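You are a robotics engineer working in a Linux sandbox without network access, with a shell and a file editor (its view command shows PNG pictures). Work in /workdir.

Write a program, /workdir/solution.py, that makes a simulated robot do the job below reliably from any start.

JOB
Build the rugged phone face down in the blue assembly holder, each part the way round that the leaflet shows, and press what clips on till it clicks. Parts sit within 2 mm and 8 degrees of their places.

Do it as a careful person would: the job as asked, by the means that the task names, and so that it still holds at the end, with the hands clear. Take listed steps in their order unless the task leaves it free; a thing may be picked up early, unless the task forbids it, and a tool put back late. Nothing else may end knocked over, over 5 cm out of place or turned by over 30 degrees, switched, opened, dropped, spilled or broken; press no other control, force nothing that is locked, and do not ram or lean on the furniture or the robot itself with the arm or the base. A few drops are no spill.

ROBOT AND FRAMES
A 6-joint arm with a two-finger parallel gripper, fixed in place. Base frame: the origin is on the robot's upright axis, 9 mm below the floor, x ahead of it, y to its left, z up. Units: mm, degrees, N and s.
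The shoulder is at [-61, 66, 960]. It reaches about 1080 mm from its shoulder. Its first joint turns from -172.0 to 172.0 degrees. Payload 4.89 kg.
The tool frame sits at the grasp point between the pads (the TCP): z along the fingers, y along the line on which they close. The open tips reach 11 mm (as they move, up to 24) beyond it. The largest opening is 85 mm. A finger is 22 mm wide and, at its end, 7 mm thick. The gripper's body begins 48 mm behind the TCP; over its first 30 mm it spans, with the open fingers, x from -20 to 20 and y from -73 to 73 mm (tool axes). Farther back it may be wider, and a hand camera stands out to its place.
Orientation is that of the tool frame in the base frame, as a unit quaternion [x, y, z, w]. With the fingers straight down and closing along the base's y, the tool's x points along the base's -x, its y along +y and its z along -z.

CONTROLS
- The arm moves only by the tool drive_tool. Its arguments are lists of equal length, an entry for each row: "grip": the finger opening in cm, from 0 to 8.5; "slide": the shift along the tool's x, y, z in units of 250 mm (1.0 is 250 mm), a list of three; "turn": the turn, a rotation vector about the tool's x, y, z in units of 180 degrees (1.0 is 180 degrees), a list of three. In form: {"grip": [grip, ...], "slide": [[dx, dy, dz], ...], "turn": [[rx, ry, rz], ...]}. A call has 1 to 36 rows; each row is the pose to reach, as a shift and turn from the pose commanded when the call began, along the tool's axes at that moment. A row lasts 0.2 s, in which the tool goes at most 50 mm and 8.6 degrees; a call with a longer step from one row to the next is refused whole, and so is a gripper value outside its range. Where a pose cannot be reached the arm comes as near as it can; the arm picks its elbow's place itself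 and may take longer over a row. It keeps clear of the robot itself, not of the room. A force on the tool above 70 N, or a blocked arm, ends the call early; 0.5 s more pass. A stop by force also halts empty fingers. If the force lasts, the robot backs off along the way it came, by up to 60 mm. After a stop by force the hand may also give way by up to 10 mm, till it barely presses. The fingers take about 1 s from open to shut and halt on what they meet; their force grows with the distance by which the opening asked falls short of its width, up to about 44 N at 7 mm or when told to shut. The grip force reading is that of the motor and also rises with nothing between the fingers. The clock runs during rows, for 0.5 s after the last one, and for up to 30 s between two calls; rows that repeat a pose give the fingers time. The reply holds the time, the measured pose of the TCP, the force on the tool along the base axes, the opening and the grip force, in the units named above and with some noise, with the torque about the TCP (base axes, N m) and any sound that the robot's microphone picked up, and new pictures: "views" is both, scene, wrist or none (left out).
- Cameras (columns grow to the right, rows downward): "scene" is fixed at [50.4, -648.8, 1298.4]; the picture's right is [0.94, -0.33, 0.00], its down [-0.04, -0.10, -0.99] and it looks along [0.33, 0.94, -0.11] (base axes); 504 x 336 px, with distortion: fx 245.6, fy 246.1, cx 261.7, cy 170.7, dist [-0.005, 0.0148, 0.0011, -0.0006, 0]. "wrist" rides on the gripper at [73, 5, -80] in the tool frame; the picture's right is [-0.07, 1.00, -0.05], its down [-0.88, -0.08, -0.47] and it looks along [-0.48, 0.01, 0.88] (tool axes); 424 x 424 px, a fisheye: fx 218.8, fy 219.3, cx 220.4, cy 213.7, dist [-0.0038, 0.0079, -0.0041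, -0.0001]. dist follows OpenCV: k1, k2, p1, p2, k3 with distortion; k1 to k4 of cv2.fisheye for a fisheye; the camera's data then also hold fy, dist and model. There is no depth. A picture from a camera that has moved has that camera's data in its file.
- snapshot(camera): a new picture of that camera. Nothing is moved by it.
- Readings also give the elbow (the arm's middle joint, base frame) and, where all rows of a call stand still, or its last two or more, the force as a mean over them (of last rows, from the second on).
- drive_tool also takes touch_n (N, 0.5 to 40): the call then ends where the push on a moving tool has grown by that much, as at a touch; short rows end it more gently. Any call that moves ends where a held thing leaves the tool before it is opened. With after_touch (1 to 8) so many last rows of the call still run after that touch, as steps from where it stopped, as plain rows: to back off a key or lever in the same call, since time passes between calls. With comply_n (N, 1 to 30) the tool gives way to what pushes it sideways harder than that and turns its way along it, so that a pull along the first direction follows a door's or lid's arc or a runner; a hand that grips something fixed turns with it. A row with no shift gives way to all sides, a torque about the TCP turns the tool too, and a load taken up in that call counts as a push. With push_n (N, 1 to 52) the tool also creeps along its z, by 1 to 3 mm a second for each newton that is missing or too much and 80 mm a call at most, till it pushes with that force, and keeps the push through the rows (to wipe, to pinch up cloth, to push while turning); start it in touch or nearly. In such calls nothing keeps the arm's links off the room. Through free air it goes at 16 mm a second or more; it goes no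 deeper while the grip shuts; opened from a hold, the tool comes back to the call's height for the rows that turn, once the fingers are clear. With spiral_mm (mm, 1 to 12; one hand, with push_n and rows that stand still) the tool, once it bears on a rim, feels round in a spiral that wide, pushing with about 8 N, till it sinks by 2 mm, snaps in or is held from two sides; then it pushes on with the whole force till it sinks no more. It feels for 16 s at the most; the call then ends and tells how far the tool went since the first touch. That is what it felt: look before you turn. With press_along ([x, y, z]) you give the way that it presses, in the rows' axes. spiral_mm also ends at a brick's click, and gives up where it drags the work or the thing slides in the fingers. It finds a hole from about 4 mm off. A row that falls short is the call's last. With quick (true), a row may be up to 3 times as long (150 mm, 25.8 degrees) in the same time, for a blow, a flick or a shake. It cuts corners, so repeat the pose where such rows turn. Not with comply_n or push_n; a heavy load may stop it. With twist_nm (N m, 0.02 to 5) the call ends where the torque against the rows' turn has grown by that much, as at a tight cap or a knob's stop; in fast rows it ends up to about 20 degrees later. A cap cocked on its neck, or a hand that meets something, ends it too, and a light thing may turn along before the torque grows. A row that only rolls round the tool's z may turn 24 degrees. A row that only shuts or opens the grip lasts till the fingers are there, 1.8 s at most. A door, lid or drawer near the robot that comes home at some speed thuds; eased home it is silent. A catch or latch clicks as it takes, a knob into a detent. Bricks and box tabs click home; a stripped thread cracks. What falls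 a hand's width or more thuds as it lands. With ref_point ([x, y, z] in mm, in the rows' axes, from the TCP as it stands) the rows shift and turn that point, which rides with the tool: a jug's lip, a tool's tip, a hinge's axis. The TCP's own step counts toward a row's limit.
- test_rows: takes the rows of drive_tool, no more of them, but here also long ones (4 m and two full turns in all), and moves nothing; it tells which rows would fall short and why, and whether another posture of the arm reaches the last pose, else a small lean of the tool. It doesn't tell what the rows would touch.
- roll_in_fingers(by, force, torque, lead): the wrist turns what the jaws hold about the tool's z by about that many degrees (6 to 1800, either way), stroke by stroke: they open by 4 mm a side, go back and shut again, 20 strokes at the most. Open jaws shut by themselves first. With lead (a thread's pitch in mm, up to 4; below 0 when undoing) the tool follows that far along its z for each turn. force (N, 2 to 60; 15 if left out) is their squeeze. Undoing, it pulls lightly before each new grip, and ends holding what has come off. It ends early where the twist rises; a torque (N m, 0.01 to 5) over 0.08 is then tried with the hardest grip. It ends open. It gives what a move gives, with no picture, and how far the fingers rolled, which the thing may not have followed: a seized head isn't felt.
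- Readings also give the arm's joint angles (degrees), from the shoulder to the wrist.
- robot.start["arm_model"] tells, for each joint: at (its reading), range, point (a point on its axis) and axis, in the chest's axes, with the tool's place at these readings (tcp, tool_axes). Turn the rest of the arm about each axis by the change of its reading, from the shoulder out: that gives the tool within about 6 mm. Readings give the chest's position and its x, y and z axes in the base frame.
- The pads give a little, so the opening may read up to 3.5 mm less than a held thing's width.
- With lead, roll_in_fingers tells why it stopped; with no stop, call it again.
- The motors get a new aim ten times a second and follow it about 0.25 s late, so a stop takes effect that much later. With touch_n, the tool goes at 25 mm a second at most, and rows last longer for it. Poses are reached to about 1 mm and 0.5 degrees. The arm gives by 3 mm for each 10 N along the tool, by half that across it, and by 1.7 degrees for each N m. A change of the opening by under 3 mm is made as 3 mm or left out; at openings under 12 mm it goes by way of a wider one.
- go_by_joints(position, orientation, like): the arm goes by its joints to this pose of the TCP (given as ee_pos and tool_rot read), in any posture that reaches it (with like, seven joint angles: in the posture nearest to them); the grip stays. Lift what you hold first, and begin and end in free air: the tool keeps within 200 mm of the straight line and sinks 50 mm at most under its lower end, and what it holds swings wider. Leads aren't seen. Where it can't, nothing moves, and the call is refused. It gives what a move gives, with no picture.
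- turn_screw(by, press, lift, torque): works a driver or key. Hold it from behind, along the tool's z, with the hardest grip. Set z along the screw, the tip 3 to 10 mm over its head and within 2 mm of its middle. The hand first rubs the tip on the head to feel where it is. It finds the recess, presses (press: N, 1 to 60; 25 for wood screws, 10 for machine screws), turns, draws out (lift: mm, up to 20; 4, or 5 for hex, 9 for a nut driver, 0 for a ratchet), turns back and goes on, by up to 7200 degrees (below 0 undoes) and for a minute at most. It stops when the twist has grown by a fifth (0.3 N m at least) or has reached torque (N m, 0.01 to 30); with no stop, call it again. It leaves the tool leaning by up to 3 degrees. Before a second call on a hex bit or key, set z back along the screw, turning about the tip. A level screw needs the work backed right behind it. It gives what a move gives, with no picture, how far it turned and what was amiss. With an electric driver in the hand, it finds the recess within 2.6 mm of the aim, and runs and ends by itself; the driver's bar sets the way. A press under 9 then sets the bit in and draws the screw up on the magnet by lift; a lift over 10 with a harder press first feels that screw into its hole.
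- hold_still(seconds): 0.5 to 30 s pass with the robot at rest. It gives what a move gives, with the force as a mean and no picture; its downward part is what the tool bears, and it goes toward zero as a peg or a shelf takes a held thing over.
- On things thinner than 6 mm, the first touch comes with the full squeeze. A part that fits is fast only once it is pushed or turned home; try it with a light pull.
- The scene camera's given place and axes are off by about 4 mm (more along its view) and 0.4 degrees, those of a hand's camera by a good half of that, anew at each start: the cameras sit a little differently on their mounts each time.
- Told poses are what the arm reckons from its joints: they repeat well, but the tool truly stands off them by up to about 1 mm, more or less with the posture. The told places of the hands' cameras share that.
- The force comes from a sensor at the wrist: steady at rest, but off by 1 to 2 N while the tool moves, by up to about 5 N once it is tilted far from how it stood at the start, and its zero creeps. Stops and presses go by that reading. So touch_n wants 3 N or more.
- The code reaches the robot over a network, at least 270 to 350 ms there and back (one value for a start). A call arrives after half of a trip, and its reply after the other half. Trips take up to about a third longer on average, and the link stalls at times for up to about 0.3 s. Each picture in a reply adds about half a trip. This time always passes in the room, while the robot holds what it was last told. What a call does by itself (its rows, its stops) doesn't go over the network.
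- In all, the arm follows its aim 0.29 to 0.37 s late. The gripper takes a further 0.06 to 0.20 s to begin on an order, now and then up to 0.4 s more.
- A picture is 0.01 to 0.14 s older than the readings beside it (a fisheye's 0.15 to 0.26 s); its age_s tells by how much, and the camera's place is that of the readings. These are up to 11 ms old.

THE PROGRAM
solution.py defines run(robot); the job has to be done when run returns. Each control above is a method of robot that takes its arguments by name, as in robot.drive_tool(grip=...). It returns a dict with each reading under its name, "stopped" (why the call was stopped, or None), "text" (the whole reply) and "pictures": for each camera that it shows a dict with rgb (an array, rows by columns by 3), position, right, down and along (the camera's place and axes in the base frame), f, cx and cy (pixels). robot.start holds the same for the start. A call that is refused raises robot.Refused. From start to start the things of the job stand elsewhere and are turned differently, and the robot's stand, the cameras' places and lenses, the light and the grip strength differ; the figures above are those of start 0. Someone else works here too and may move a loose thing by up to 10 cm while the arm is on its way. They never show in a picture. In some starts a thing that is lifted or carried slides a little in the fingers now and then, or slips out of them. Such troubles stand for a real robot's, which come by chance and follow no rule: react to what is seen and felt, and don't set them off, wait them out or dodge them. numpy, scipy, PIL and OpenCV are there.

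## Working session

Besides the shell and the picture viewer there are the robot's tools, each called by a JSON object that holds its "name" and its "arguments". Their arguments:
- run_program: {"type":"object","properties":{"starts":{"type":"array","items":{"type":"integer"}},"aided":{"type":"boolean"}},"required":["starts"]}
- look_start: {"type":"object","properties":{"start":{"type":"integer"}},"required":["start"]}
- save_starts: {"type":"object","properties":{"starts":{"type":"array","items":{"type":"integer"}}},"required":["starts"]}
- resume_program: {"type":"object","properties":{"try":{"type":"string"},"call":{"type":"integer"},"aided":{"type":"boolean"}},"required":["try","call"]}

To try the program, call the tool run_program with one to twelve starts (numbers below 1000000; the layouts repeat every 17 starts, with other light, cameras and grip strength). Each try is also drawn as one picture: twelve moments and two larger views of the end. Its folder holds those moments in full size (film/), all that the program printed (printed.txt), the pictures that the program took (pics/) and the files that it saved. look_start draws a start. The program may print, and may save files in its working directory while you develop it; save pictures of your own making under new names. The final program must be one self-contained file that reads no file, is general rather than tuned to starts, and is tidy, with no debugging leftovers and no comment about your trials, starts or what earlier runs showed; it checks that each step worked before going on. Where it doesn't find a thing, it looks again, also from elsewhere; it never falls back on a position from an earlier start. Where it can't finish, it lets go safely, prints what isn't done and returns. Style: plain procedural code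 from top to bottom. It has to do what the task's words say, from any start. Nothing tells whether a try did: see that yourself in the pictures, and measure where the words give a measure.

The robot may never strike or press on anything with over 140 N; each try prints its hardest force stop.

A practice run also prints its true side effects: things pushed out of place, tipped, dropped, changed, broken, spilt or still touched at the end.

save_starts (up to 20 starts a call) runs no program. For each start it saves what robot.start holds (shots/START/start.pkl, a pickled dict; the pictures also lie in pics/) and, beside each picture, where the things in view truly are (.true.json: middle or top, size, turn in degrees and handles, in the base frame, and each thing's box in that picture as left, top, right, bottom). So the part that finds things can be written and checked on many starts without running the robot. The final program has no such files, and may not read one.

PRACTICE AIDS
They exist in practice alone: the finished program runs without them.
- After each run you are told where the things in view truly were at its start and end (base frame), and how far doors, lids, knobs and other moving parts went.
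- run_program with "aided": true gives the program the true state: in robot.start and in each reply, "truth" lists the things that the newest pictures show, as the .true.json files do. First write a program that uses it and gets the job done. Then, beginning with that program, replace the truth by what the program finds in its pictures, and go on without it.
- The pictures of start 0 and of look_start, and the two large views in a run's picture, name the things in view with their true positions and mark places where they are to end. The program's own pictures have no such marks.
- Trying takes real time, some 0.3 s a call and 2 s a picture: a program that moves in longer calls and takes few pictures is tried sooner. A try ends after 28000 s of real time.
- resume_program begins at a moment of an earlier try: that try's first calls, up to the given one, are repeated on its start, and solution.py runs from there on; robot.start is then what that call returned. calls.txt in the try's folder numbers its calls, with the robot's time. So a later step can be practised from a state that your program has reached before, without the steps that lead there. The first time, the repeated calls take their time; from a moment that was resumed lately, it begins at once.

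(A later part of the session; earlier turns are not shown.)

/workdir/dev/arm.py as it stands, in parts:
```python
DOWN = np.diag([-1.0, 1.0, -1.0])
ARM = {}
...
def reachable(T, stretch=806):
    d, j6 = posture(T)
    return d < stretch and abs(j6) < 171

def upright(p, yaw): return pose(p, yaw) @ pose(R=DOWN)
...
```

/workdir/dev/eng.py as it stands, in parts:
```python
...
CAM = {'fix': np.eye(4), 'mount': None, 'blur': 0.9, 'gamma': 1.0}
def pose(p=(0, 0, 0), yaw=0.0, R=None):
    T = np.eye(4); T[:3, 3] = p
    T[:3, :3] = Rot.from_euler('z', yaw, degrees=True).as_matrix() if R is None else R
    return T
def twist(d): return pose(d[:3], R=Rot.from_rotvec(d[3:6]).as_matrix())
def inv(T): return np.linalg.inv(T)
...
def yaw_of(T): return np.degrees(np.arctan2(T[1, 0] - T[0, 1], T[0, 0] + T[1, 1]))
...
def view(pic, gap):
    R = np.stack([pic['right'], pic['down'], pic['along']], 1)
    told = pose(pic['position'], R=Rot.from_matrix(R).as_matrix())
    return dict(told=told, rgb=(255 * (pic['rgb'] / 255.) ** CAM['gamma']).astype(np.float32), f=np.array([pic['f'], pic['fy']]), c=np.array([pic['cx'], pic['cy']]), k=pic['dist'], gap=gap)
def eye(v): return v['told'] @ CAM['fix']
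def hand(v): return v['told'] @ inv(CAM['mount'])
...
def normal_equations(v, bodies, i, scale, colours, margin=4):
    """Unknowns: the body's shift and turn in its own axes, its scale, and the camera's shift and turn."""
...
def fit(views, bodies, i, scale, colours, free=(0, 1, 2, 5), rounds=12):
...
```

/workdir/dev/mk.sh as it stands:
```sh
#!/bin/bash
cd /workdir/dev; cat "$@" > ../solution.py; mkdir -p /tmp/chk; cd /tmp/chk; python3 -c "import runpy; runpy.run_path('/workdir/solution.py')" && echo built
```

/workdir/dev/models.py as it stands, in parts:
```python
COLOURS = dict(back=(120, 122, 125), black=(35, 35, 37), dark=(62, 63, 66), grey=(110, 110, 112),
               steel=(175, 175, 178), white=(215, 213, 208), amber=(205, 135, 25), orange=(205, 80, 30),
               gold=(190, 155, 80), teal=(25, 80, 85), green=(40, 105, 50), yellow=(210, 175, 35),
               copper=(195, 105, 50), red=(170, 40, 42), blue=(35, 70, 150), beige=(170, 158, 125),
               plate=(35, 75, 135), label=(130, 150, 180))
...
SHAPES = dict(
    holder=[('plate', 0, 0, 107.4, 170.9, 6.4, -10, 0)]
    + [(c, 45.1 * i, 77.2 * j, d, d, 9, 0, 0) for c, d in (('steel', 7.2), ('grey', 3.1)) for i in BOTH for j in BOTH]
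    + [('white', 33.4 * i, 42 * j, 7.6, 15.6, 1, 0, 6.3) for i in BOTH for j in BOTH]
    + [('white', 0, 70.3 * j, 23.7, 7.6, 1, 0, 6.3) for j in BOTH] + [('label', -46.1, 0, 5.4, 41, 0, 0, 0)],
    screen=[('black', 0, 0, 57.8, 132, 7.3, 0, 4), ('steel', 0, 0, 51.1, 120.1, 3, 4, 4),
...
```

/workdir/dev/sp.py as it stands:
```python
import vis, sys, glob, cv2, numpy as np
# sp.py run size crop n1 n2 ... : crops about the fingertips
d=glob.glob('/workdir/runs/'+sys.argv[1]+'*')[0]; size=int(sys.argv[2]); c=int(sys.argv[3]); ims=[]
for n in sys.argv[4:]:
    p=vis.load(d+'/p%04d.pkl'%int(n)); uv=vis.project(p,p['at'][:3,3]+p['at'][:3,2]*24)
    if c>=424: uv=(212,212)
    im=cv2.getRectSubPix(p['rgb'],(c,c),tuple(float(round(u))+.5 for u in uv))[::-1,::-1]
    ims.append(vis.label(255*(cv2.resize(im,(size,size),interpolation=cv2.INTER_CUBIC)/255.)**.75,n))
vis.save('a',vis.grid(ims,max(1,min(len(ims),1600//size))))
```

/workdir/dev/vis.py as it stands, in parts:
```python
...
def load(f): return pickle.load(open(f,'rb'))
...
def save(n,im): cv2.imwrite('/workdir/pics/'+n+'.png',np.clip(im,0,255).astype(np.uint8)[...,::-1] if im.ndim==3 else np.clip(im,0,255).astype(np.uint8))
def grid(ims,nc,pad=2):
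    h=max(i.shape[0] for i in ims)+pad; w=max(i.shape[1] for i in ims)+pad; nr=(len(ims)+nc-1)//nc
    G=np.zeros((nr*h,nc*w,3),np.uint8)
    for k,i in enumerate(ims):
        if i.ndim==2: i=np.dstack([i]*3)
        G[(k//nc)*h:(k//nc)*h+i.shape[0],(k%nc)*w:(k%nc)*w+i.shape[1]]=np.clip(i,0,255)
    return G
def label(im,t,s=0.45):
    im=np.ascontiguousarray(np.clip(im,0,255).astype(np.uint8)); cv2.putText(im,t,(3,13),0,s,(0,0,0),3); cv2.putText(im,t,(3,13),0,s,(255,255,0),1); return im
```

View /workdir/pics/leaf.png

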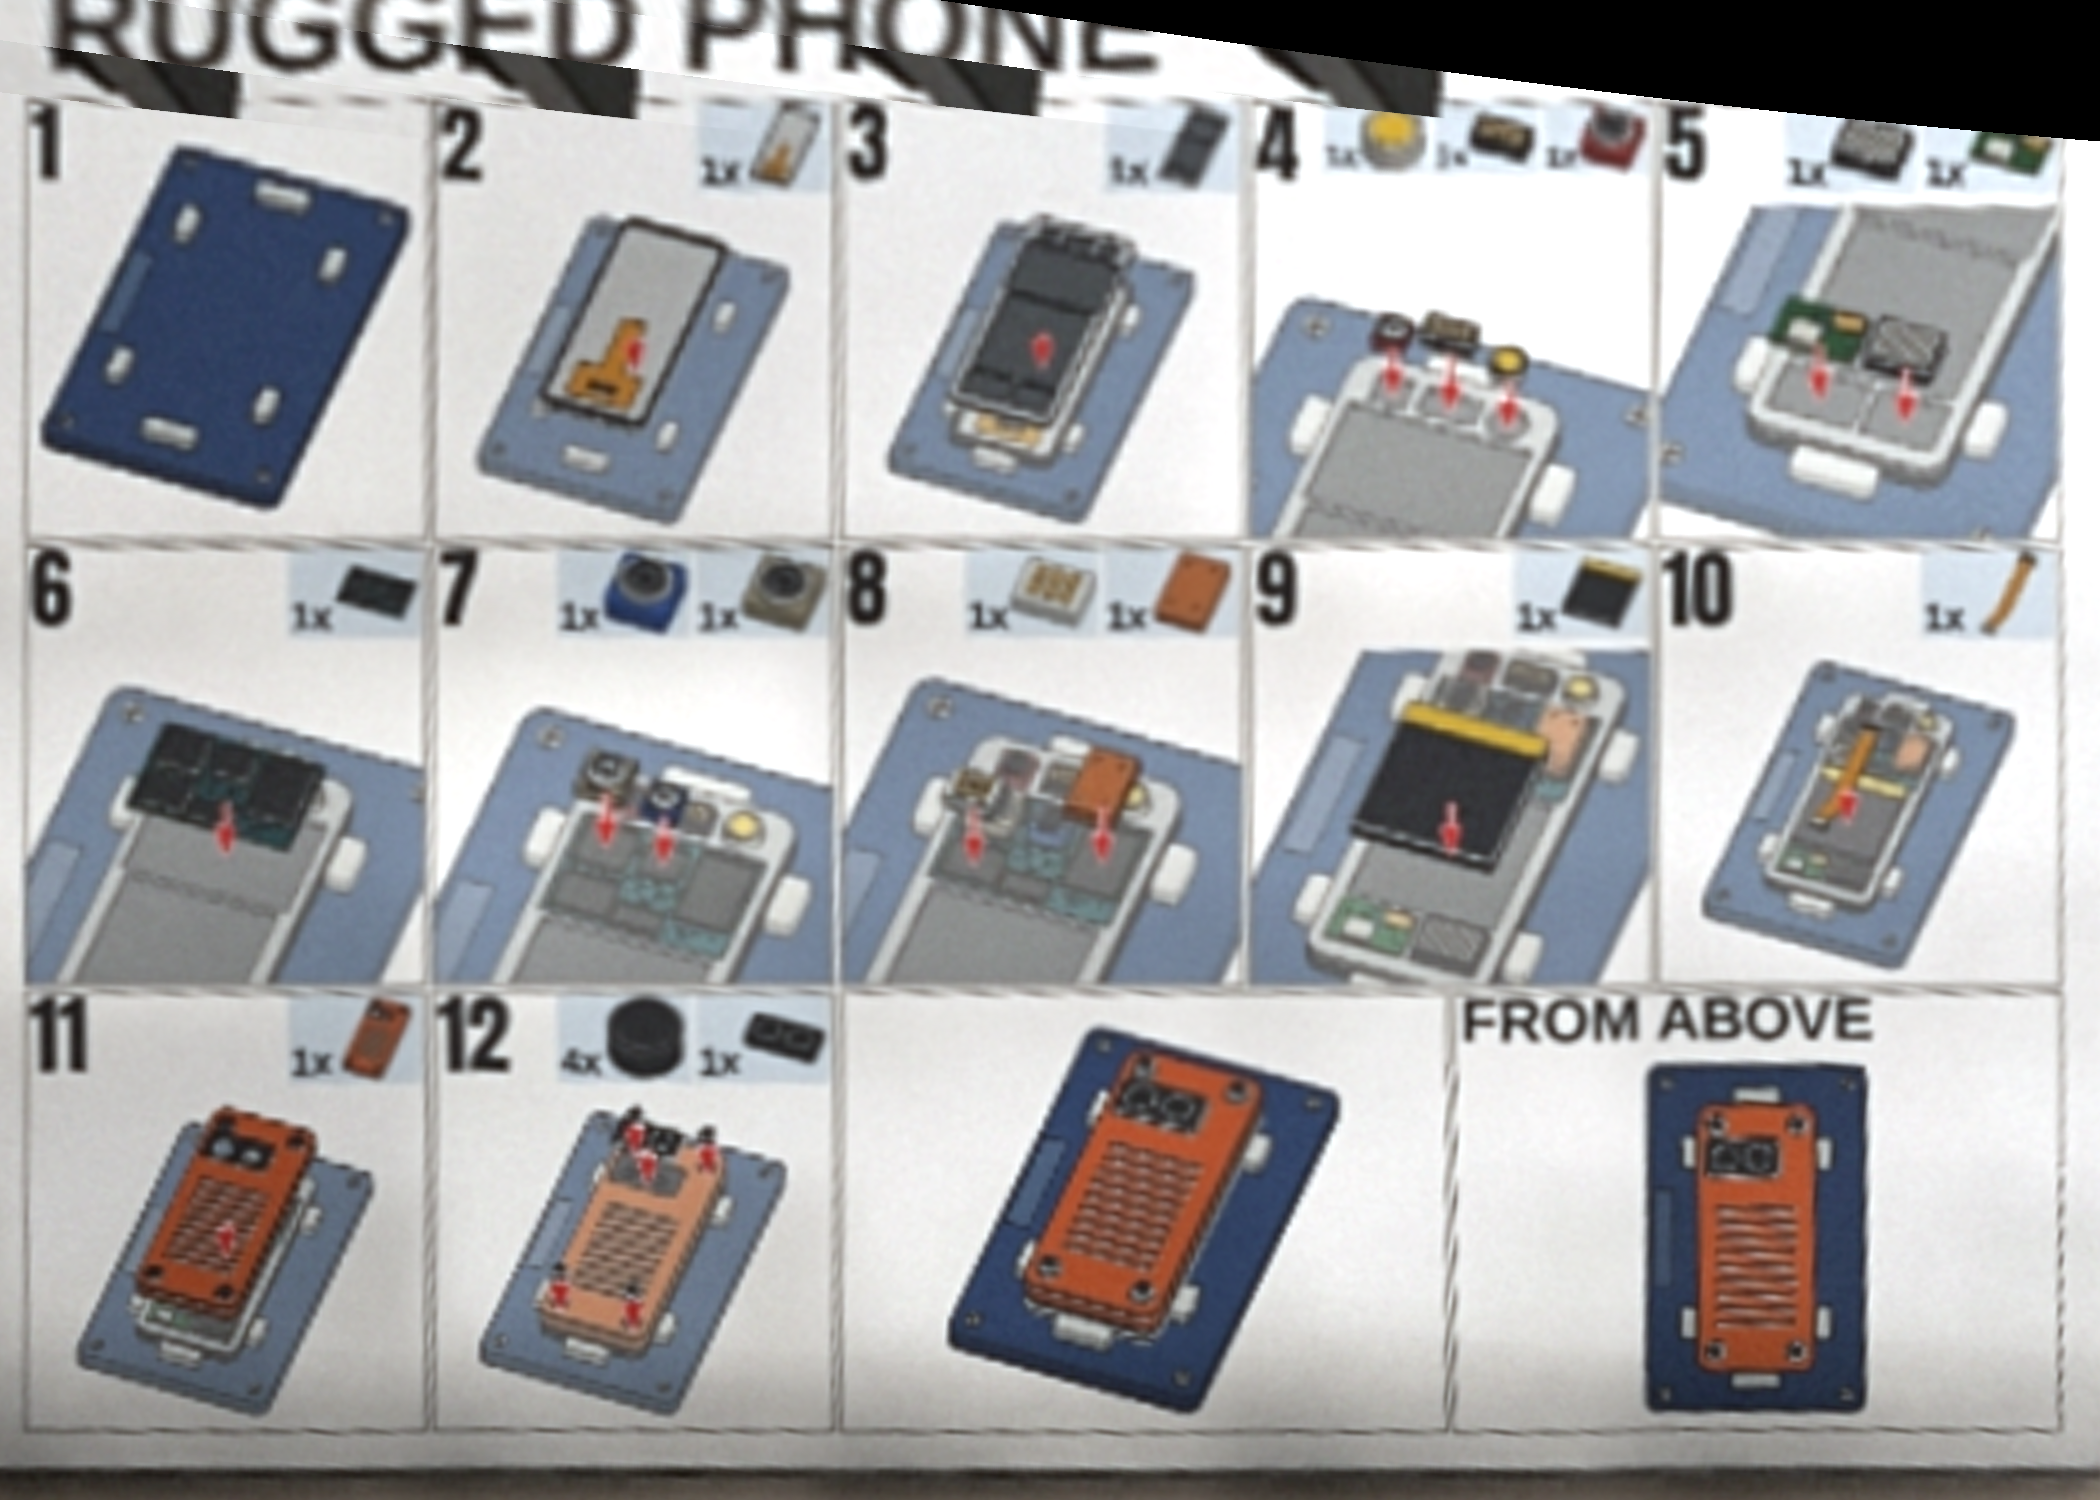

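```bash
cd /workdir; ls runs; ls runs/008_start0; cat dev/collect1.py; ls shots/0 shots/0/pics; python3 -c "
import json
t=json.load(open('shots/0/pics/000_scene.true.json')) if __import__('os').path.exists('shots/0/pics/000_scene.true.json') else None
print(str(t)[:1500])"
```

```text
002_start1
003_start14
004_start14
005_start14
006_start0
006_start1
006_start2
006_start3
006_start4
006_start5
006_start6
006_start7
006_start8
007_start1
008_start0
008_start10
008_start13
008_start16
008_start18
008_start2
008_start31
008_start5
008_start7
008_start8
009_start14
010_start14
011_start14
012_start14
013_start14
014_start14
015_start14
016_start14
017_start14
018_start14
cal0.pkl
cal1.pkl
cal2.pkl
cal3.pkl
cal4.pkl
cal5.pkl
cal6.pkl
calls.txt
close0.pkl
close1.pkl
close2.pkl
close3.pkl
close4.pkl
close5.pkl
close6.pkl
close7.pkl
close8.pkl
film
film.png
leaf.pkl
mid_big.pkl
mid_holder.pkl
mid_small.pkl
over330.pkl
over50.pkl
over600.pkl
pics
printed.txt
solution.py
import numpy as np, pickle, json, cv2
from scipy.spatial.transform import Rotation as Rot
DOWN = np.diag([-1.0, 1.0, -1.0])
S = {}
def rz(a): return Rot.from_euler('z', a, degrees=True).as_matrix()
def note(r):
    S['r'] = r
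    S['p'] = np.array(r['ee_pos'], float); S['R'] = Rot.from_quat(r['tool_rot']).as_matrix()
    return r
def init(robot):
    S['robot'] = robot; note(robot.start); S['cp'] = S['p'].copy(); S['cR'] = S['R'].copy(); S['g'] = min(85, robot.start['finger_gap']); S['n'] = 0
def move(p=None, R=None, g=None, step=45, hold=0, **kw):
    p = S['cp'] if p is None else np.array(p, float); R = S['cR'] if R is None else R
    if g is not None: S['g'] = g
    d = S['cR'].T @ (p - S['cp']); w = Rot.from_matrix(S['cR'].T @ R).as_rotvec(degrees=True)
    n = int(max(1, np.ceil(np.linalg.norm(d) / step), np.ceil(np.linalg.norm(w) / 8.2)))
    fr = [(i + 1) / n for i in range(n)] + [1.0] * hold
    r = S['robot'].drive_tool(grip=[S['g'] / 10] * len(fr), slide=[(d * f / 250).tolist() for f in fr], turn=[(w * f / 180).tolist() for f in fr], **kw)
    note(r)
    if r['stopped'] or 'push_n' in kw: S['cp'] = S['p'].copy(); S['cR'] = S['R'].copy(); print('stopped', r['stopped'])
    else: S['cp'] = p.copy(); S['cR'] = R
    return r
def snap(name):
    r = S['robot'].snapshot(camera='wrist')
    pic = dict(r['pictures']['wrist']); pic['truth'] = r.get('truth'); pic['p'] = S['p']; pic['R'] = S['R']; pic['gap'] = S['r']['finger_gap']
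    pickle.dump(pic, open(name + '.pkl', 'wb'))
    return pic
def project(pic, P):
    d = np.asarray(P,float) - pic['position']
    x, y, z = d @ pic['right'], d @ pic['down'], d @ pic['along']
    r = np.hypot(x, y) + 1e-9; t = np.arctan2(r, z); k = pic['dist']; t2=t*t
    td = t * (1 + t2*(k[0] + t2*(k[1] + t2*(k[2] + t2*k[3]))))
    return np.stack([pic['cx'] + pic['f'] * td * x / r, pic['cy'] + pic['fy'] * td * y / r], -1)
def ray(pic, uv):
    uv=np.asarray(uv,float)
    x=(uv[...,0]-pic['cx'])/pic['f']; y=(uv[...,1]-pic['cy'])/pic['fy']; td=np.hypot(x,y)+1e-12; t=td.copy(); k=pic['dist']
    for _ in range(5):
        t2=t*t; t=td/(1 + t2*(k[0] + t2*(k[1] + t2*(k[2] + t2*k[3]))))
    s=np.sin(t)/td
    return (s*x)[...,None]*pic['right']+(s*y)[...,None]*pic['down']+np.cos(t)[...,None]*pic['along']
def plane(pic, o, ex, ey, w, h, res, interp=cv2.INTER_CUBIC):
    a=(np.arange(int(round(w/res)))+.5)*res-w/2; b=(np.arange(int(round(h/res)))+.5)*res-h/2
    P=np.array(o,float)+a[None,:,None]*np.array(ex,float)+b[:,None,None]*np.array(ey,float)
    uv=project(pic,P).astype(np.float32)
    return cv2.remap(pic['rgb'],uv[...,0],uv[...,1],interp)
def top(pic,o,yaw,w,h,res):
    # picture right = thing's x axis, picture up = thing's y axis
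    R=rz(yaw); return plane(pic,o,R[:,0],-R[:,1],w,h,res)
import cv2
def reach(p, R):
    p5 = p - 242 * R[:, 2] - [60, 0, 960]; d = np.hypot(*p5[:2]); a = np.arctan2(p5[1], p5[0]) - np.arcsin(134 / d)
    n = np.array([-np.sin(a), np.cos(a), 0]); b = np.cross(R[:, 2], n); b /= np.linalg.norm(b)
    return np.linalg.norm(p5 - 134 * n - 100 * b)
def run(robot):
    init(robot)
    w = robot.start['pictures']['wrist']
    camt = S['R'].T @ (w['position'] - S['p'])
    def campose(c, R):
        p = np.array(c, float) - R @ camt
        while reach(p, R) > 805: p[:2] -= 3 * (p[:2] - [60, 0]) / np.linalg.norm(p[:2] - [60, 0])
        return p
    Rb = Rot.from_euler('y', 15, degrees=True).as_matrix() @ DOWN
    ys = (50, 330, 600) if S['p'][1] < 330 else (600, 330, 50)
    best = None; T = {}
    for y in ys:
        move(campose((600, y, 1110), Rb), Rb, hold=1); p = snap('over%d' % y)
        for t in p['truth']: T[t['name']] = t
        if y == 330:
            im = plane(p, (650, 330, 752), (1, 0, 0), (0, 1, 0), 500, 600, 2).astype(float)
            m = ((im[..., 2] > 1.5 * im[..., 0] + 5)).astype(np.uint8)
            cs = cv2.findContours(m, cv2.RETR_EXTERNAL, cv2.CHAIN_APPROX_NONE)[0]
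            (u, v), wh, a = cv2.minAreaRect(max(cs, key=cv2.contourArea))
            H = np.array([400 + 2 * u, 30 + 2 * v, 755])
    def c(n): return np.array(T[n]['centre'])
    zt = c('metal mid frame')[2]; H[2] = zt
    if 'leaflet' in T:
        yaw = T['leaflet']['yaw'] + 90; u = rz(yaw) @ [1, 0, 0]
        R = rz(yaw) @ Rot.from_euler('y', -50, degrees=True).as_matrix() @ DOWN
        move(campose(c('leaflet') - 210 * u + [0, 0, 140], R), R, hold=1); snap('leaf')
    for n, q in (('big', (c('metal mid frame') * 2 + c('rugged phone battery')) / 3), ('small', c('black lens guard') + [25, 0, 0]), ('holder', H)):
        move(campose(q + [0, 0, 215], Rb), Rb, hold=1); p = snap('mid_' + n)
        for t in p['truth']: T[t['name']] = t
    k = 0
    for yaw, tx, ty, off in ((0,0,0,(50,0,55)), (0,0,0,(100,40,55)), (0,0,0,(100,-40,55)), (90,0,0,(70,0,55)), (0,0,25,(40,0,60)), (-90,0,0,(70,0,55)), (0,25,0,(70,-20,65))):
        R = rz(yaw) @ Rot.from_euler('xy', (tx, ty), degrees=True).as_matrix() @ DOWN
        move(H + rz(yaw) @ off, R, hold=1); snap('cal%d' % k); k += 1
    m = c('module board') if 'module board' in T else c('black lens guard') + [25, 0, 0]
    k = 0
    for q in (m + [50, 45, 0], m + [50, -45, 0], m + [-50, -45, 0], m + [-50, 45, 0], c('orange back shell'), c('metal mid frame'), c('touch screen module'), c('rugged phone battery') + [0, 50, 0], c('orange link strip')):
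        move(campose((q[0], q[1], zt + 125), DOWN), DOWN, hold=1); snap('close%d' % k); k += 1
    move(S['cp'] * [1, 1, 0] + [0, 0, 1000]); move((250, 400, 1050), Rot.from_euler('y', 30, degrees=True).as_matrix() @ DOWN)
shots/0:
pics
start.pkl

shots/0/pics:
000_scene.json
000_scene.png
000_scene.true.json
000_wrist.json
000_wrist.png
000_wrist.true.json
{'time_s': 0.0, 'things': [{'name': 'touch screen module', 'centre': [572.0, 721.0, 764.0], 'size': [58.0, 132.0, 4.0], 'yaw': -89.0, 'tilt': 0, 'foot_top_z': [762.0, 766.0], 'box': [258, 229, 280, 235]}, {'name': 'rugged phone battery', 'centre': [710.0, 636.0, 765.0], 'size': [46.0, 52.0, 6.0], 'yaw': -89.0, 'tilt': 0, 'foot_top_z': [762.0, 768.0], 'box': [290, 232, 300, 236]}, {'name': 'metal mid frame', 'centre': [573.0, 634.0, 764.0], 'size': [58.0, 132.0, 5.0], 'yaw': -89.0, 'tilt': 0, 'foot_top_z': [762.0, 767.0], 'box': [262, 233, 286, 240]}, {'name': 'orange back shell', 'centre': [574.0, 547.0, 767.0], 'size': [58.0, 132.0, 10.0], 'yaw': -89.0, 'tilt': 0, 'foot_top_z': [762.0, 772.0], 'box': [267, 238, 293, 247]}, {'name': 'black lens guard', 'centre': [645.0, 182.0, 764.0], 'size': [36.0, 19.0, 5.0], 'yaw': -90.0, 'tilt': 0, 'foot_top_z': [762.0, 767.0], 'box': [326, 270, 334, 276]}]}
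```

View /workdir/start0/pics/000_scene.png

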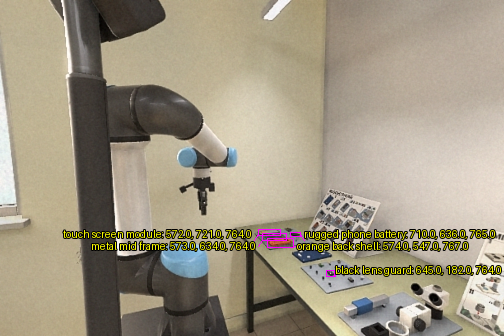

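```bash
cd /workdir/dev; cat > t3.py <<'E'
import vis, numpy as np, cv2
ims=[]
for s in (0,5):
    for n in ('over330','mid_big','mid_small','close0'):
        p=vis.load('/workdir/runs/008_start%d/%s.pkl'%(s,n)); ims.append(vis.label(p['rgb'],'%d %s'%(s,n)))
vis.save('a',vis.grid(ims,4))
p=vis.load('/workdir/runs/008_start0/mid_small.pkl')
for t in p['truth']: print({k:v for k,v in t.items() if k!='box'})
E
python3 t3.py
```

```text
{'name': 'touch screen module', 'centre': [572.0, 721.0, 764.0], 'size': [58.0, 132.0, 4.0], 'yaw': -89.0, 'tilt': 0, 'foot_top_z': [762.0, 766.0]}
{'name': 'red selfie camera', 'centre': [697.0, 157.0, 765.0], 'size': [9.0, 9.0, 6.0], 'yaw': -92.0, 'tilt': 0, 'foot_top_z': [762.0, 768.0]}
{'name': 'ear speaker', 'centre': [694.0, 207.0, 764.0], 'size': [15.0, 8.0, 5.0], 'yaw': -95.0, 'tilt': 0, 'foot_top_z': [762.0, 767.0]}
{'name': 'coin motor', 'centre': [692.0, 257.0, 764.0], 'size': [10.0, 10.0, 5.0], 'yaw': 97.0, 'tilt': 0, 'foot_top_z': [762.0, 767.0]}
{'name': 'ringer speaker', 'centre': [691.0, 108.0, 765.0], 'size': [20.0, 16.0, 6.0], 'yaw': 88.0, 'tilt': 0, 'foot_top_z': [762.0, 768.0]}
{'name': 'green port board', 'centre': [647.0, 253.0, 765.0], 'size': [24.0, 16.0, 6.0], 'yaw': 106.0, 'tilt': 0, 'foot_top_z': [762.0, 767.0]}
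{'name': 'rugged phone battery', 'centre': [710.0, 636.0, 765.0], 'size': [46.0, 52.0, 6.0], 'yaw': -89.0, 'tilt': 0, 'foot_top_z': [762.0, 768.0]}
{'name': 'metal mid frame', 'centre': [573.0, 634.0, 764.0], 'size': [58.0, 132.0, 5.0], 'yaw': -89.0, 'tilt': 0, 'foot_top_z': [762.0, 767.0]}
{'name': 'large camera', 'centre': [746.0, 257.0, 765.0], 'size': [13.0, 13.0, 6.0], 'yaw': 88.0, 'tilt': 0, 'foot_top_z': [762.0, 768.0]}
{'name': 'blue wide camera', 'centre': [745.0, 206.0, 765.0], 'size': [10.0, 10.0, 6.0], 'yaw': -90.0, 'tilt': 0, 'foot_top_z': [762.0, 768.0]}
{'name': 'copper shield can', 'centre': [745.0, 157.0, 764.0], 'size': [14.0, 22.0, 5.0], 'yaw': -90.0, 'tilt': 0, 'foot_top_z': [762.0, 767.0]}
{'name': 'white card reader', 'centre': [748.0, 108.0, 764.0], 'size': [14.0, 11.0, 5.0], 'yaw': 62.0, 'tilt': 0, 'foot_top_z': [762.0, 767.0]}
{'name': 'orange link strip', 'centre': [711.0, 551.0, 764.0], 'size': [15.0, 72.0, 5.0], 'yaw': -89.0, 'tilt': 0, 'foot_top_z': [762.0, 767.0]}
{'name': 'orange back shell', 'centre': [574.0, 547.0, 767.0], 'size': [58.0, 132.0, 10.0], 'yaw': -89.0, 'tilt': 0, 'foot_top_z': [762.0, 772.0]}
{'name': 'black lens guard', 'centre': [645.0, 182.0, 764.0], 'size': [36.0, 19.0, 5.0], 'yaw': -90.0, 'tilt': 0, 'foot_top_z': [762.0, 767.0]}
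{'name': 'black rubber bumper', 'centre': [594.0, 253.0, 764.0], 'size': [9.0, 9.0, 6.0], 'yaw': -86.0, 'tilt': 0, 'foot_top_z': [762.0, 767.0]}
```

View /workdir/pics/a.png

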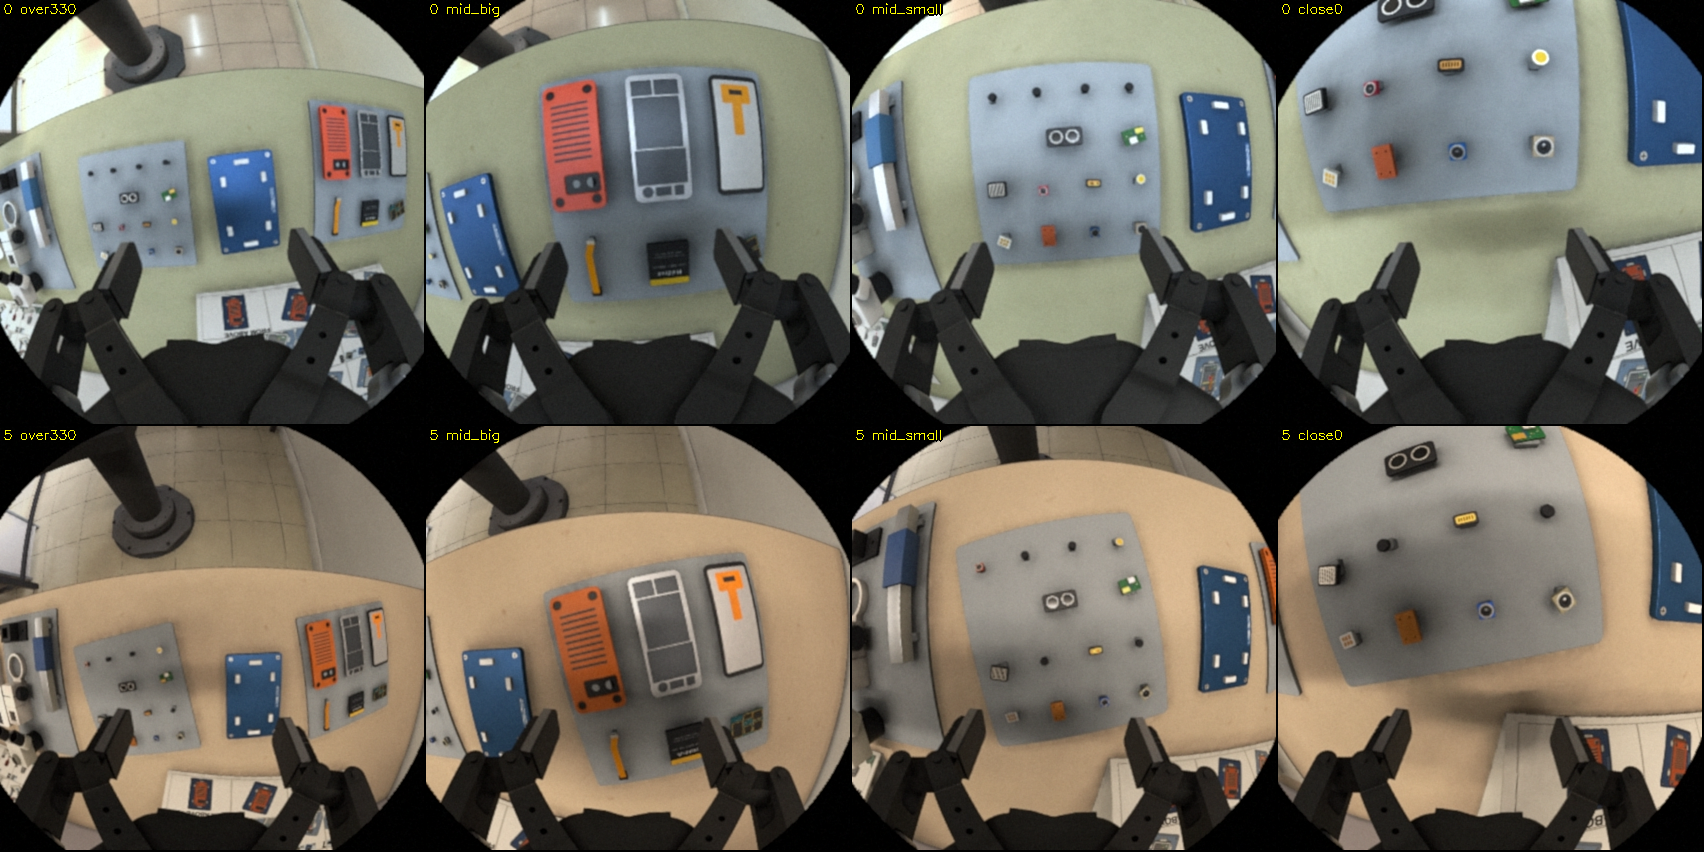

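```bash
cd /workdir/dev; grep -n "PIC\|found" ../runs/015_start14/log.txt | grep -B3 "logic found" | head; grep "PIC\|found" ../runs/017_start14/log.txt | grep -B3 "shell found\|battery found" | cut -c1-80
```

```text
398:279 do/check/stereo PIC
400:281 do/check/stereo PIC
405:284 do/stereo PIC
406:# logic found [651.75 655.48 752.4 ] [  0.     0.   -87.24] [0.7]
474 do/check/stereo PIC
477 do/stereo PIC
479 do/stereo PIC
# battery found [650.94 572.71 752.4 ] [  0.     0.   -89.47] [0.69 0.72]
--
562 do/check/stereo PIC
565 do/stereo PIC
567 do/stereo PIC
# shell found [524.78 491.06 752.4 ] [  0.     0.   -89.53] [0.92 0.76]
```

```bash
cd /workdir/dev; python3 sp.py 017 530 424 477 565 567
```

```text
(no output)
```

View /workdir/pics/a.png

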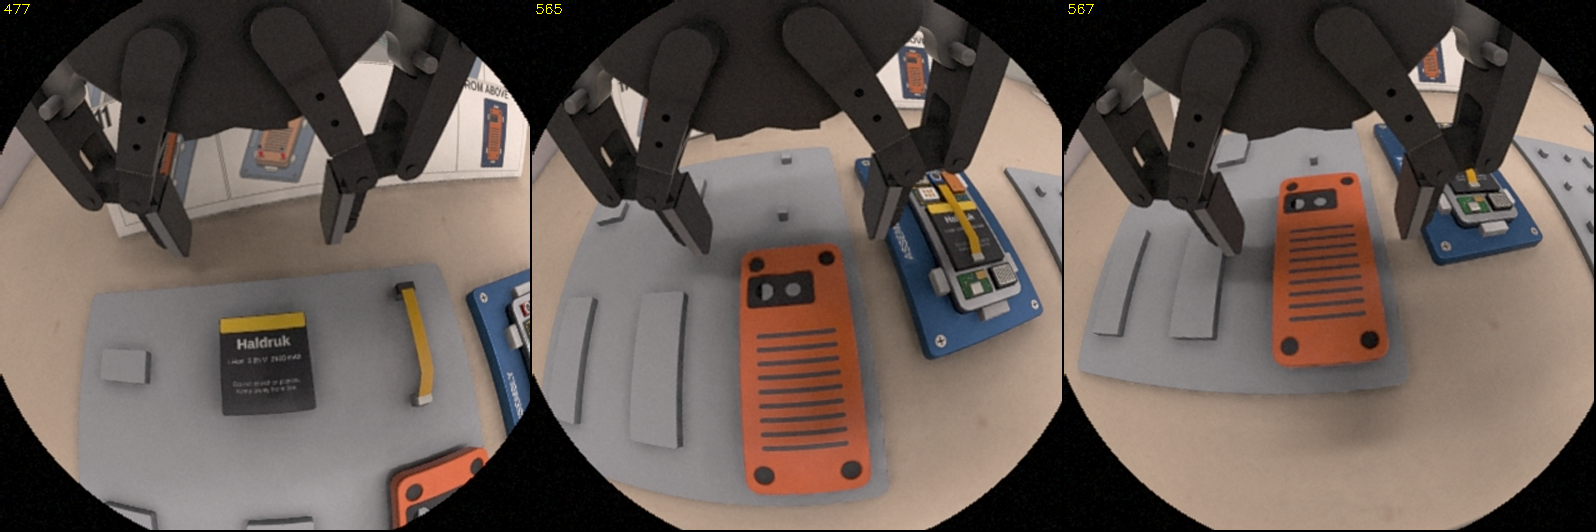

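```bash
cd /workdir/dev; cat > t4.py <<'E'
exec(open('eng.py').read()); exec(open('models.py').read()); exec(open('arm.py').read())
import vis, glob, pickle, time
np.set_printoptions(precision=2, suppress=True, linewidth=200)
fs=sorted(glob.glob('/workdir/runs/015_start14/p0*.pkl'))
ref=None; k=0
for f in fs:
    p=vis.load(f)
    if 'check' not in p['where'] or 'frame' not in p['W']['built']: continue
    k+=1
    if (k-1)%4<2: continue
    CAM.update(p['CAM']); CAM['blur']=.7; v=view(p,p['gap']); B=p['W']['built']; s=p['W']['s']
    if ref is None: ref=B['frame']
    bodies=[(SHAPES[n],T) for n,T in B.items()]
    out=[]
    t=time.time()
    for n in ('holder','frame'):
        T,_,qs=fit([v],bodies,list(B).index(n),s,COLOURS,(0,1,5))
        D=inv(ref if n=='frame' else B['holder'])@T; out.append('%s %5.2f %5.2f %5.2f sc %.2f'%(n,D[0,3],D[1,3],yaw_of(D),qs[0]['score']))
    print(f[-8:-4],'AB'[(k-1)%2],len(B),'yaw %4.0f'%yaw_of(inv(ref)@hand(v)@pose(R=DOWN)),(inv(ref)@eye(v))[:3,3].round(),*out,'%.1fs'%(time.time()-t))
E
python3 t4.py
```

```text
0122 A 3 yaw  180 [ 13.  59. 130.] holder  0.07  0.44  0.09 sc 0.79 frame -0.04  0.40  0.07 sc 0.85 0.7s
0124 B 3 yaw  180 [ 73.  59. 130.] holder -0.08  0.53 -0.19 sc 0.81 frame -0.21  0.42 -0.05 sc 0.84 0.5s
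0160 A 4 yaw -180 [ -4.  60. 129.] holder  1.08 -0.53  0.36 sc 0.72 frame  0.33 -0.17  0.08 sc 0.83 1.0s
0162 B 4 yaw -180 [ 55.  60. 129.] holder  0.28  0.10  0.08 sc 0.87 frame  0.11  0.02  0.07 sc 0.89 0.7s
0194 A 5 yaw    0 [  4.  45. 129.] holder  0.99  0.57  0.31 sc 0.66 frame  0.49  0.59 -0.03 sc 0.86 1.3s
0196 B 5 yaw    0 [-55.  44. 129.] holder  1.59  0.41  0.39 sc 0.61 frame  0.78  0.33  0.04 sc 0.90 1.1s
0237 A 6 yaw  180 [  5. -39. 128.] holder  0.56  0.50  0.29 sc 0.74 frame  0.23  0.31  0.06 sc 0.81 1.3s
0239 B 6 yaw  180 [ 65. -39. 129.] holder -0.58  0.22  0.10 sc 0.83 frame -0.19  0.30  0.04 sc 0.80 1.0s
0279 A 7 yaw   -0 [ -2. -55. 129.] holder  0.17  0.34 -0.12 sc 0.72 frame  0.23  0.55 -0.24 sc 0.78 0.9s
0281 B 7 yaw   -0 [-62. -55. 130.] holder  0.34  0.28 -0.17 sc 0.77 frame  0.33  0.60 -0.22 sc 0.81 0.9s
0321 A 8 yaw   90 [  7.  15. 124.] holder -0.03  0.63 -0.24 sc 0.65 frame -0.01  0.84 -0.21 sc 0.76 1.3s
0323 B 8 yaw   90 [  8. -46. 124.] holder -0.23  0.67 -0.05 sc 0.63 frame -0.17  0.81 -0.17 sc 0.72 1.5s
0359 A 9 yaw  180 [ 11.  45. 132.] holder -0.10 -0.14  0.03 sc 0.72 frame -0.12 -0.67  0.01 sc 0.64 1.1s
0361 B 9 yaw  180 [ 71.  44. 132.] holder -0.27 -0.23 -0.04 sc 0.77 frame -0.63 -1.78 -0.22 sc 0.66 1.1s
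0398 A 10 yaw  180 [ -4.  45. 131.] holder  0.10  0.15  0.05 sc 0.74 frame  0.11 -0.01  0.04 sc 0.70 0.8s
0400 B 10 yaw  180 [ 57.  44. 131.] holder  0.03 -0.03  0.02 sc 0.83 frame -0.04 -0.23  0.02 sc 0.78 0.6s
0435 A 11 yaw  -90 [-21.  32. 132.] holder  2.14 -0.92  1.25 sc 0.43 frame  0.85 -0.63  0.10 sc 0.64 1.8s
0437 B 11 yaw  -90 [-22.  92. 131.] holder  1.53 -0.41  0.65 sc 0.66 frame  0.66 -0.73 -0.10 sc 0.73 1.5s
```

```bash
cd /workdir/dev; cat > t5.py <<'E'
exec(open('eng.py').read()); exec(open('models.py').read()); exec(open('arm.py').read())
import vis, glob, pickle, time
np.set_printoptions(precision=2, suppress=True, linewidth=200)
J,C,_,_,_=vis.load('/workdir/runs/009_start14/state_screen.pk')
CAM.update(C); CAM['blur']=.7; H=J['built']['holder']; print(CAM['fix'][:3,3],Rot.from_matrix(CAM['fix'][:3,:3]).as_rotvec(degrees=True))
for f in sorted(glob.glob('/workdir/runs/009_start14/p0*.pkl'))[3:13]:
    p=vis.load(f); v=view(p,p['gap'])
    T,_,qs=fit([v],[(SHAPES['holder'],H)],0,J['s'],COLOURS,(0,1,5)); D=inv(H)@T
    T,_,_=fit([v],[(SHAPES['holder'],H)],0,J['s'],COLOURS,range(6)); E=inv(H)@T
    print(f[-8:-4],'yaw %4.0f'%yaw_of(inv(H)@hand(v)@pose(R=DOWN)),(inv(H)@eye(v))[:3,3].round(),'%5.2f %5.2f %5.2f sc %.2f'%(D[0,3],D[1,3],yaw_of(D),qs[0]['score']),E[:3,3],Rot.from_matrix(E[:3,:3]).as_rotvec(degrees=True))
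ims=[]
for n in (194,321,435,361):
    p=vis.load('/workdir/runs/015_start14/p%04d.pkl'%n); v=view(p,p['gap']); B=p['W']['built']
    bodies=[(SHAPES[n],T) for n,T in B.items()]
    q=normal_equations(v,bodies,0,J['s'],COLOURS); r=np.zeros(q['I'].shape); r[q['m']>0]=q['r']
    ims+=[q['I']*q['m'][...,None],q['model']*q['m'][...,None],128+3*r]
vis.save('a',vis.grid(ims,6))
E
python3 t5.py; grep -E "held|parent" ../runs/015_start14/log.txt | tr -s ' ' | tr '\n' ';' | cut -c1-2600
```

```text
[-1.88  1.53 -3.35] [-0.02  0.24 -0.24]
0008 yaw   89 [  8. -68. 143.]  0.02  0.09 -0.06 sc 0.88 [0.03 0.06 0.14] [-0.25  0.09 -0.05]
0010 yaw   89 [-26.   3. 143.]  0.04  0.05 -0.04 sc 0.85 [0.05 0.04 0.  ] [ 0.02  0.07 -0.03]
0012 yaw   89 [ 44.   2. 143.] -0.06  0.10 -0.01 sc 0.89 [-0.14  0.1  -0.18] [ 0.04 -0.07 -0.01]
0014 yaw  180 [  7.   6. 143.]  0.02 -0.14 -0.00 sc 0.91 [ 0.02 -0.09  0.25] [-0.19 -0.04 -0.01]
0016 yaw  180 [ 67.   5. 143.]  0.04 -0.02  0.03 sc 0.92 [0.06 0.01 0.06] [-0.08 -0.26  0.01]
0018 yaw   90 [  8.   7. 172.]  0.01 -0.04  0.03 sc 0.91 [0.01 0.04 0.4 ] [ 0.17 -0.11  0.04]
0020 yaw   -1 [ -5.  -9. 143.] -0.06 -0.02  0.04 sc 0.89 [-0.06 -0.03 -0.03] [ 0.02 -0.04  0.04]
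0022 yaw   -1 [-66.  -8. 143.] -0.04  0.00 -0.00 sc 0.88 [-0.04 -0.03 -0.02] [0.03 0.25 0.02]
0024 yaw   89 [ 64.  -8. 142.]  0.06  0.10 -0.05 sc 0.90 [-0.07  0.11 -0.29] [-0.06 -0.15 -0.04]
0026 yaw   89 [-50.  -7. 149.]  0.01  0.00  0.02 sc 0.86 [-0.08  0.05  0.31] [-0.   -0.06  0.01]
# held [-0. 0.02 -0. ] [ 0. -0. 0.02] [0.93];# held [0.02 0.02 0. ] [0. 0. 0.01] [0.92];# parent [-0.01 -0. 0. ] [0. 0. 0.] [0.86];# held [0.04 0.1 0. ] [-0. 0. -0.01] [0.9];# held [0.12 0.02 0. ] [ 0. -0. -0.13] [0.91];# parent [-0.19 0.04 0. ] [0. 0. 0.03] [0.85];# held [-0.59 0.29 -0. ] [-0. -0. -0.04] [0.82];# held [-0.69 0.19 0. ] [-0. -0. -6.12] [0.54];# parent [-0.26 -0.45 0. ] [ 0. 0. -0.08] [0.85];# held [0. 0.05 0. ] [ 0. 0. -1.38] [0.88];# held [-0.27 0.06 0. ] [-0. 0. 4.02] [0.86];# parent [-0.18 0.4 0. ] [0. 0. 0.07] [0.91];# held [ 0.14 0.13 -0. ] [-0. -0. -0.] [0.85];# held [0.91 0.37 0. ] [ 0. -0. -0.] [0.66];# parent [0.72 0.08 0. ] [0. 0. 0.14] [0.91];# held [0.75 0.2 0. ] [-0. -0. -0.27] [0.87];# held [0.36 0.37 0. ] [ 0. 0. -2.64] [0.8];# parent [0.13 0.95 0. ] [0. 0. 0.] [0.83];# held [-0.12 0.03 0. ] [-0. 0. 1.32] [0.76];# held [-0.3 0.1 0. ] [-0. -0. 1.19] [0.81];# parent [ 0.43 -0. 0. ] [ 0. 0. -0.04] [0.86];# held [0.06 0.19 0. ] [ 0. -0. 0.24] [0.74];# held [0.09 0.63 0. ] [-0. 0. 0.03] [0.7];# parent [0.14 0.84 0. ] [ 0. 0. -0.27] [0.77];# held [-0.14 0.02 -0. ] [-0. -0. -1.4] [0.89];# held [ 0.91 0.16 -0. ] [ 0. 0. -32.75] [0.74];# parent [-0.04 -0.25 0. ] [ 0. 0. -0.35] [0.83];# held [-0.27 -0.07 0. ] [-0. 0. 1.65] [0.84];# held [-0.12 -0.01 0. ] [ 0. 0. -2.64] [0.87];# parent [-0.58 -1.09 0. ] [ 0. 0. -0.58] [0.81];# held [ 0.08 -0.6 0. ] [0. 0. 0.44] [0.95];# held [ 0.05 -0.37 -0. ] [ 0. 0. -0.52] [0.9];# parent [ 0.55 -0.82 0. ] [0. 0. 0.19] [0.81];# held [-0.06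 0.03 0. ] [-0. -0. -0.75] [0.66];448 do 917.9 [639.0, 189.7, 818.3] F [0.2, 0.1, 1.3] M [-0.03, 0.01, 0.02] gap 14.4 14.1 0.0 stops so far: 2, the hardest at 72 N | stopped in row 6: the held thing left the tool; the commanded pose is now the measured one;# held [ 0.86 -0.07 0. ] [-0. -0. 1.34] [0.08];
```

View /workdir/pics/a.png

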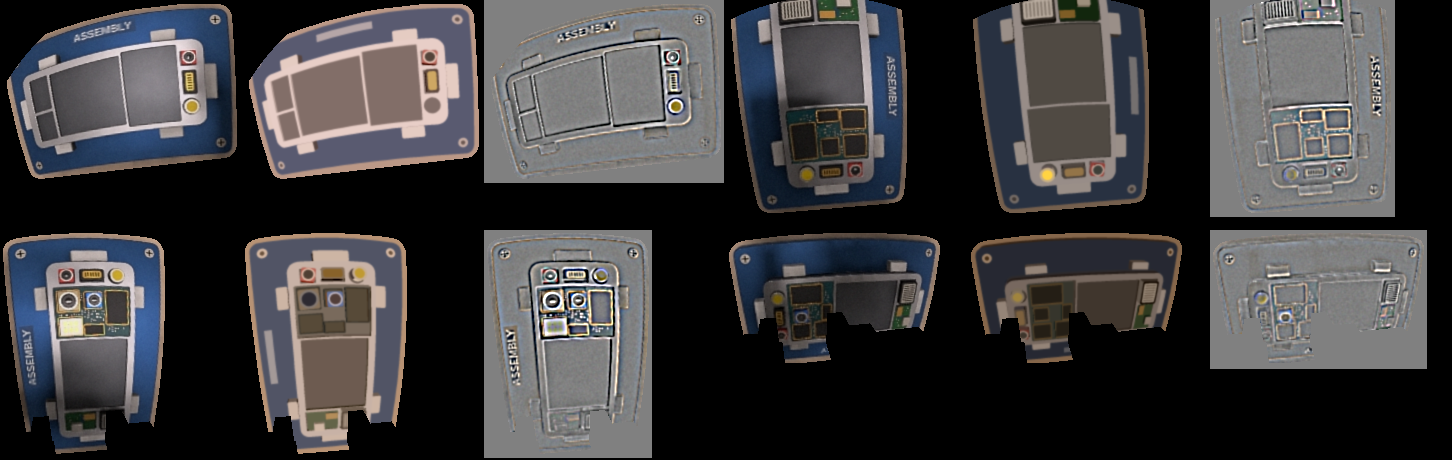

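```bash
cd /workdir/dev
cat > t6.py <<'E'
exec(open('eng.py').read()); exec(open('arm.py').read())
import json, pickle
for s in range(17):
    T={t['name']:t for t in json.load(open('/workdir/shots/%d/pics/000_scene.true.json'%s))['things']}
    st=pickle.load(open('/workdir/shots/%d/start.pkl'%s,'rb')); ARM['axis']=np.add(st['chest position'],(60,0,0))
    out=[]
    P={k:pose(T[n]['centre'],T[n]['yaw']) for k,n in dict(scr='touch screen module',fr='metal mid frame',sh='orange back shell',bat='rugged phone battery',gd='black lens guard').items() if n in T}
    if 'fr' in P:
        F=P['fr'] if yaw_of(P['fr'])<0 else P['fr']@pose(yaw=180)
        P['log']=F@pose((-86,136,0))
    for k,Q in P.items():
        r=[]
        for side in (90,-90):
            ok=[t for t in sorted(range(-50,51,2),key=abs) if reachable(Q@upright((0,0,15),side)@twist([0,0,0,0,np.radians(t),0])@pose((0,0,-20)))]
            r.append(ok[0] if ok else None)
        out.append('%s %3.0f,%4.0f,%4.0f %s'%(k,Q[0,3],Q[1,3],yaw_of(Q),'' if r==[0,0] else r))
    print(s,np.round(st['ee_pos']),round(st['joint angles'][-1]),' | '.join(out))
E
python3 t6.py
```

```text
0 [ 151.  451. 1010.] 62 scr 572, 721, -89  | fr 573, 634, -89  | sh 574, 547, -89  | bat 710, 636, -89  | gd 645, 182, -90 [0, None] | log 707, 722, -89 [-22, 22]
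1 [ 129.  497. 1031.] 67 scr 614, 736, -78 [-4, 4] | fr 631, 652, -78  | sh 648, 569, -78  | bat 763, 679, -78 [-18, 18] | log 746, 764, -78 [-42, 42]
2 [ 556.   72. 1018.] -7 scr 741, 563,  86  | fr 732, 479, -95  | sh 719, 388,  83  | bat 864, 466, -95 [-6, 6] | gd 801,  32, -91 [0, None] | log 875, 553, -95 [-24, 24]
3 [548. 119. 981.] -2 scr 660, 572, -89  | fr 662, 489, -89  | sh 664, 405, -89  | bat 793, 492, -89  | gd 712,  38, -95 [0, None] | log 796, 577, -89 [-8, 8]
4 [ 520.  146. 1045.] 2 scr 561, 670, -86  | fr 566, 584, -86  | sh 571, 499, -86  | bat 701, 593, -86  | gd 608, 165, -98  | log 696, 679, -86 [-6, 6]
5 [404. 365. 988.] 31 scr 593, 706, -74  | fr 615, 627, -74  | sh 637, 548, -74  | bat 739, 662, -74 [-10, 10] | gd 713, 194, -75  | log 722, 747, -74 [-26, 26]
6 [468. 294. 984.] 20 scr 486, 649, -86  | fr 493, 567, -86  | sh 499, 486, -86  | bat 621, 577, -86  | gd 552, 156, -91 [0, None] | log 623, 662, -86 
7 [ 436.  477. 1071.] 39 scr 547, 758,  94  | fr 555, 673, -87  | sh 559, 589,  93  | bat 687, 680, -87 [-4, 4] | gd 651, 216, -79 [0, None] | log 686, 766, -87 [-30, 30]
8 [ 516. -295. 1047.] -47 scr 676, 523, -91  | fr 675, 437, -91  | sh 674, 350, -91  | bat 811, 435, -91  | gd 676,  20,-131  | log 812, 521, -91 [-2, 2]
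9 [ 541. -207. 1054.] -38 scr 710, 600, -91  | fr 709, 519, -91  | sh 707, 438, -91  | bat 837, 517, -91 [-6, 6] | gd 699, 129, -81  | log 846, 603, -91 [-26, 26]
10 [ 387. -226. 1014.] -54 scr 761, 503,-102  | fr 743, 419,-102  | sh 726, 336,-102  | bat 875, 391,-102  | gd 731, -64, -76  | log 894, 475,-102 [-16, 16]
11 [ 614.  -79. 1068.] -22 scr 624, 725, -92 [-2, 2] | fr 621, 643, -92  | sh 619, 561, -92  | bat 751, 640, -92 [-10, 10] | gd 653, 193, -91 [0, None] | log 760, 724, -92 [-42, 42]
12 [ 467.  -56. 1044.] -27 scr 623, 615, -85  | fr 630, 530, -85  | sh 650, 437, -87  | bat 765, 541, -85  | gd 650, 121, -68  | log 758, 628, -85 [-8, 8]
13 [ 406.  381. 1047.] 33 scr 604, 673, -71  | fr 630, 596, -71  | sh 657, 519, -71  | bat 752, 638, -71 [-8, 8] | gd 727, 157, -80 [0, None] | log 731, 722, -71 [-20, 20]
14 [ 586.  207. 1051.] 8 scr 524, 653, -90  | fr 524, 572, -90  | sh 525, 492, -90  | bat 651, 573, -90  | gd 535, 172, -91 [0, None] | log 660, 658, -90 
15 [ 560.   -2. 1089.] -16 scr 556, 650, -66  | fr 590, 576, -66  | sh 624, 502, -66 [0, None] | bat 707, 629, -66  | gd 702, 152, -83 [0, None] | log 679, 710, -66 [-8, 8]
16 [266. 383. 987.] 44 scr 539, 732, -85  | fr 544, 645, -87  | sh 548, 561, -87  | bat 675, 651, -87  | gd 657, 178, -71  | log 675, 738, -87 [-18, 18]
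```

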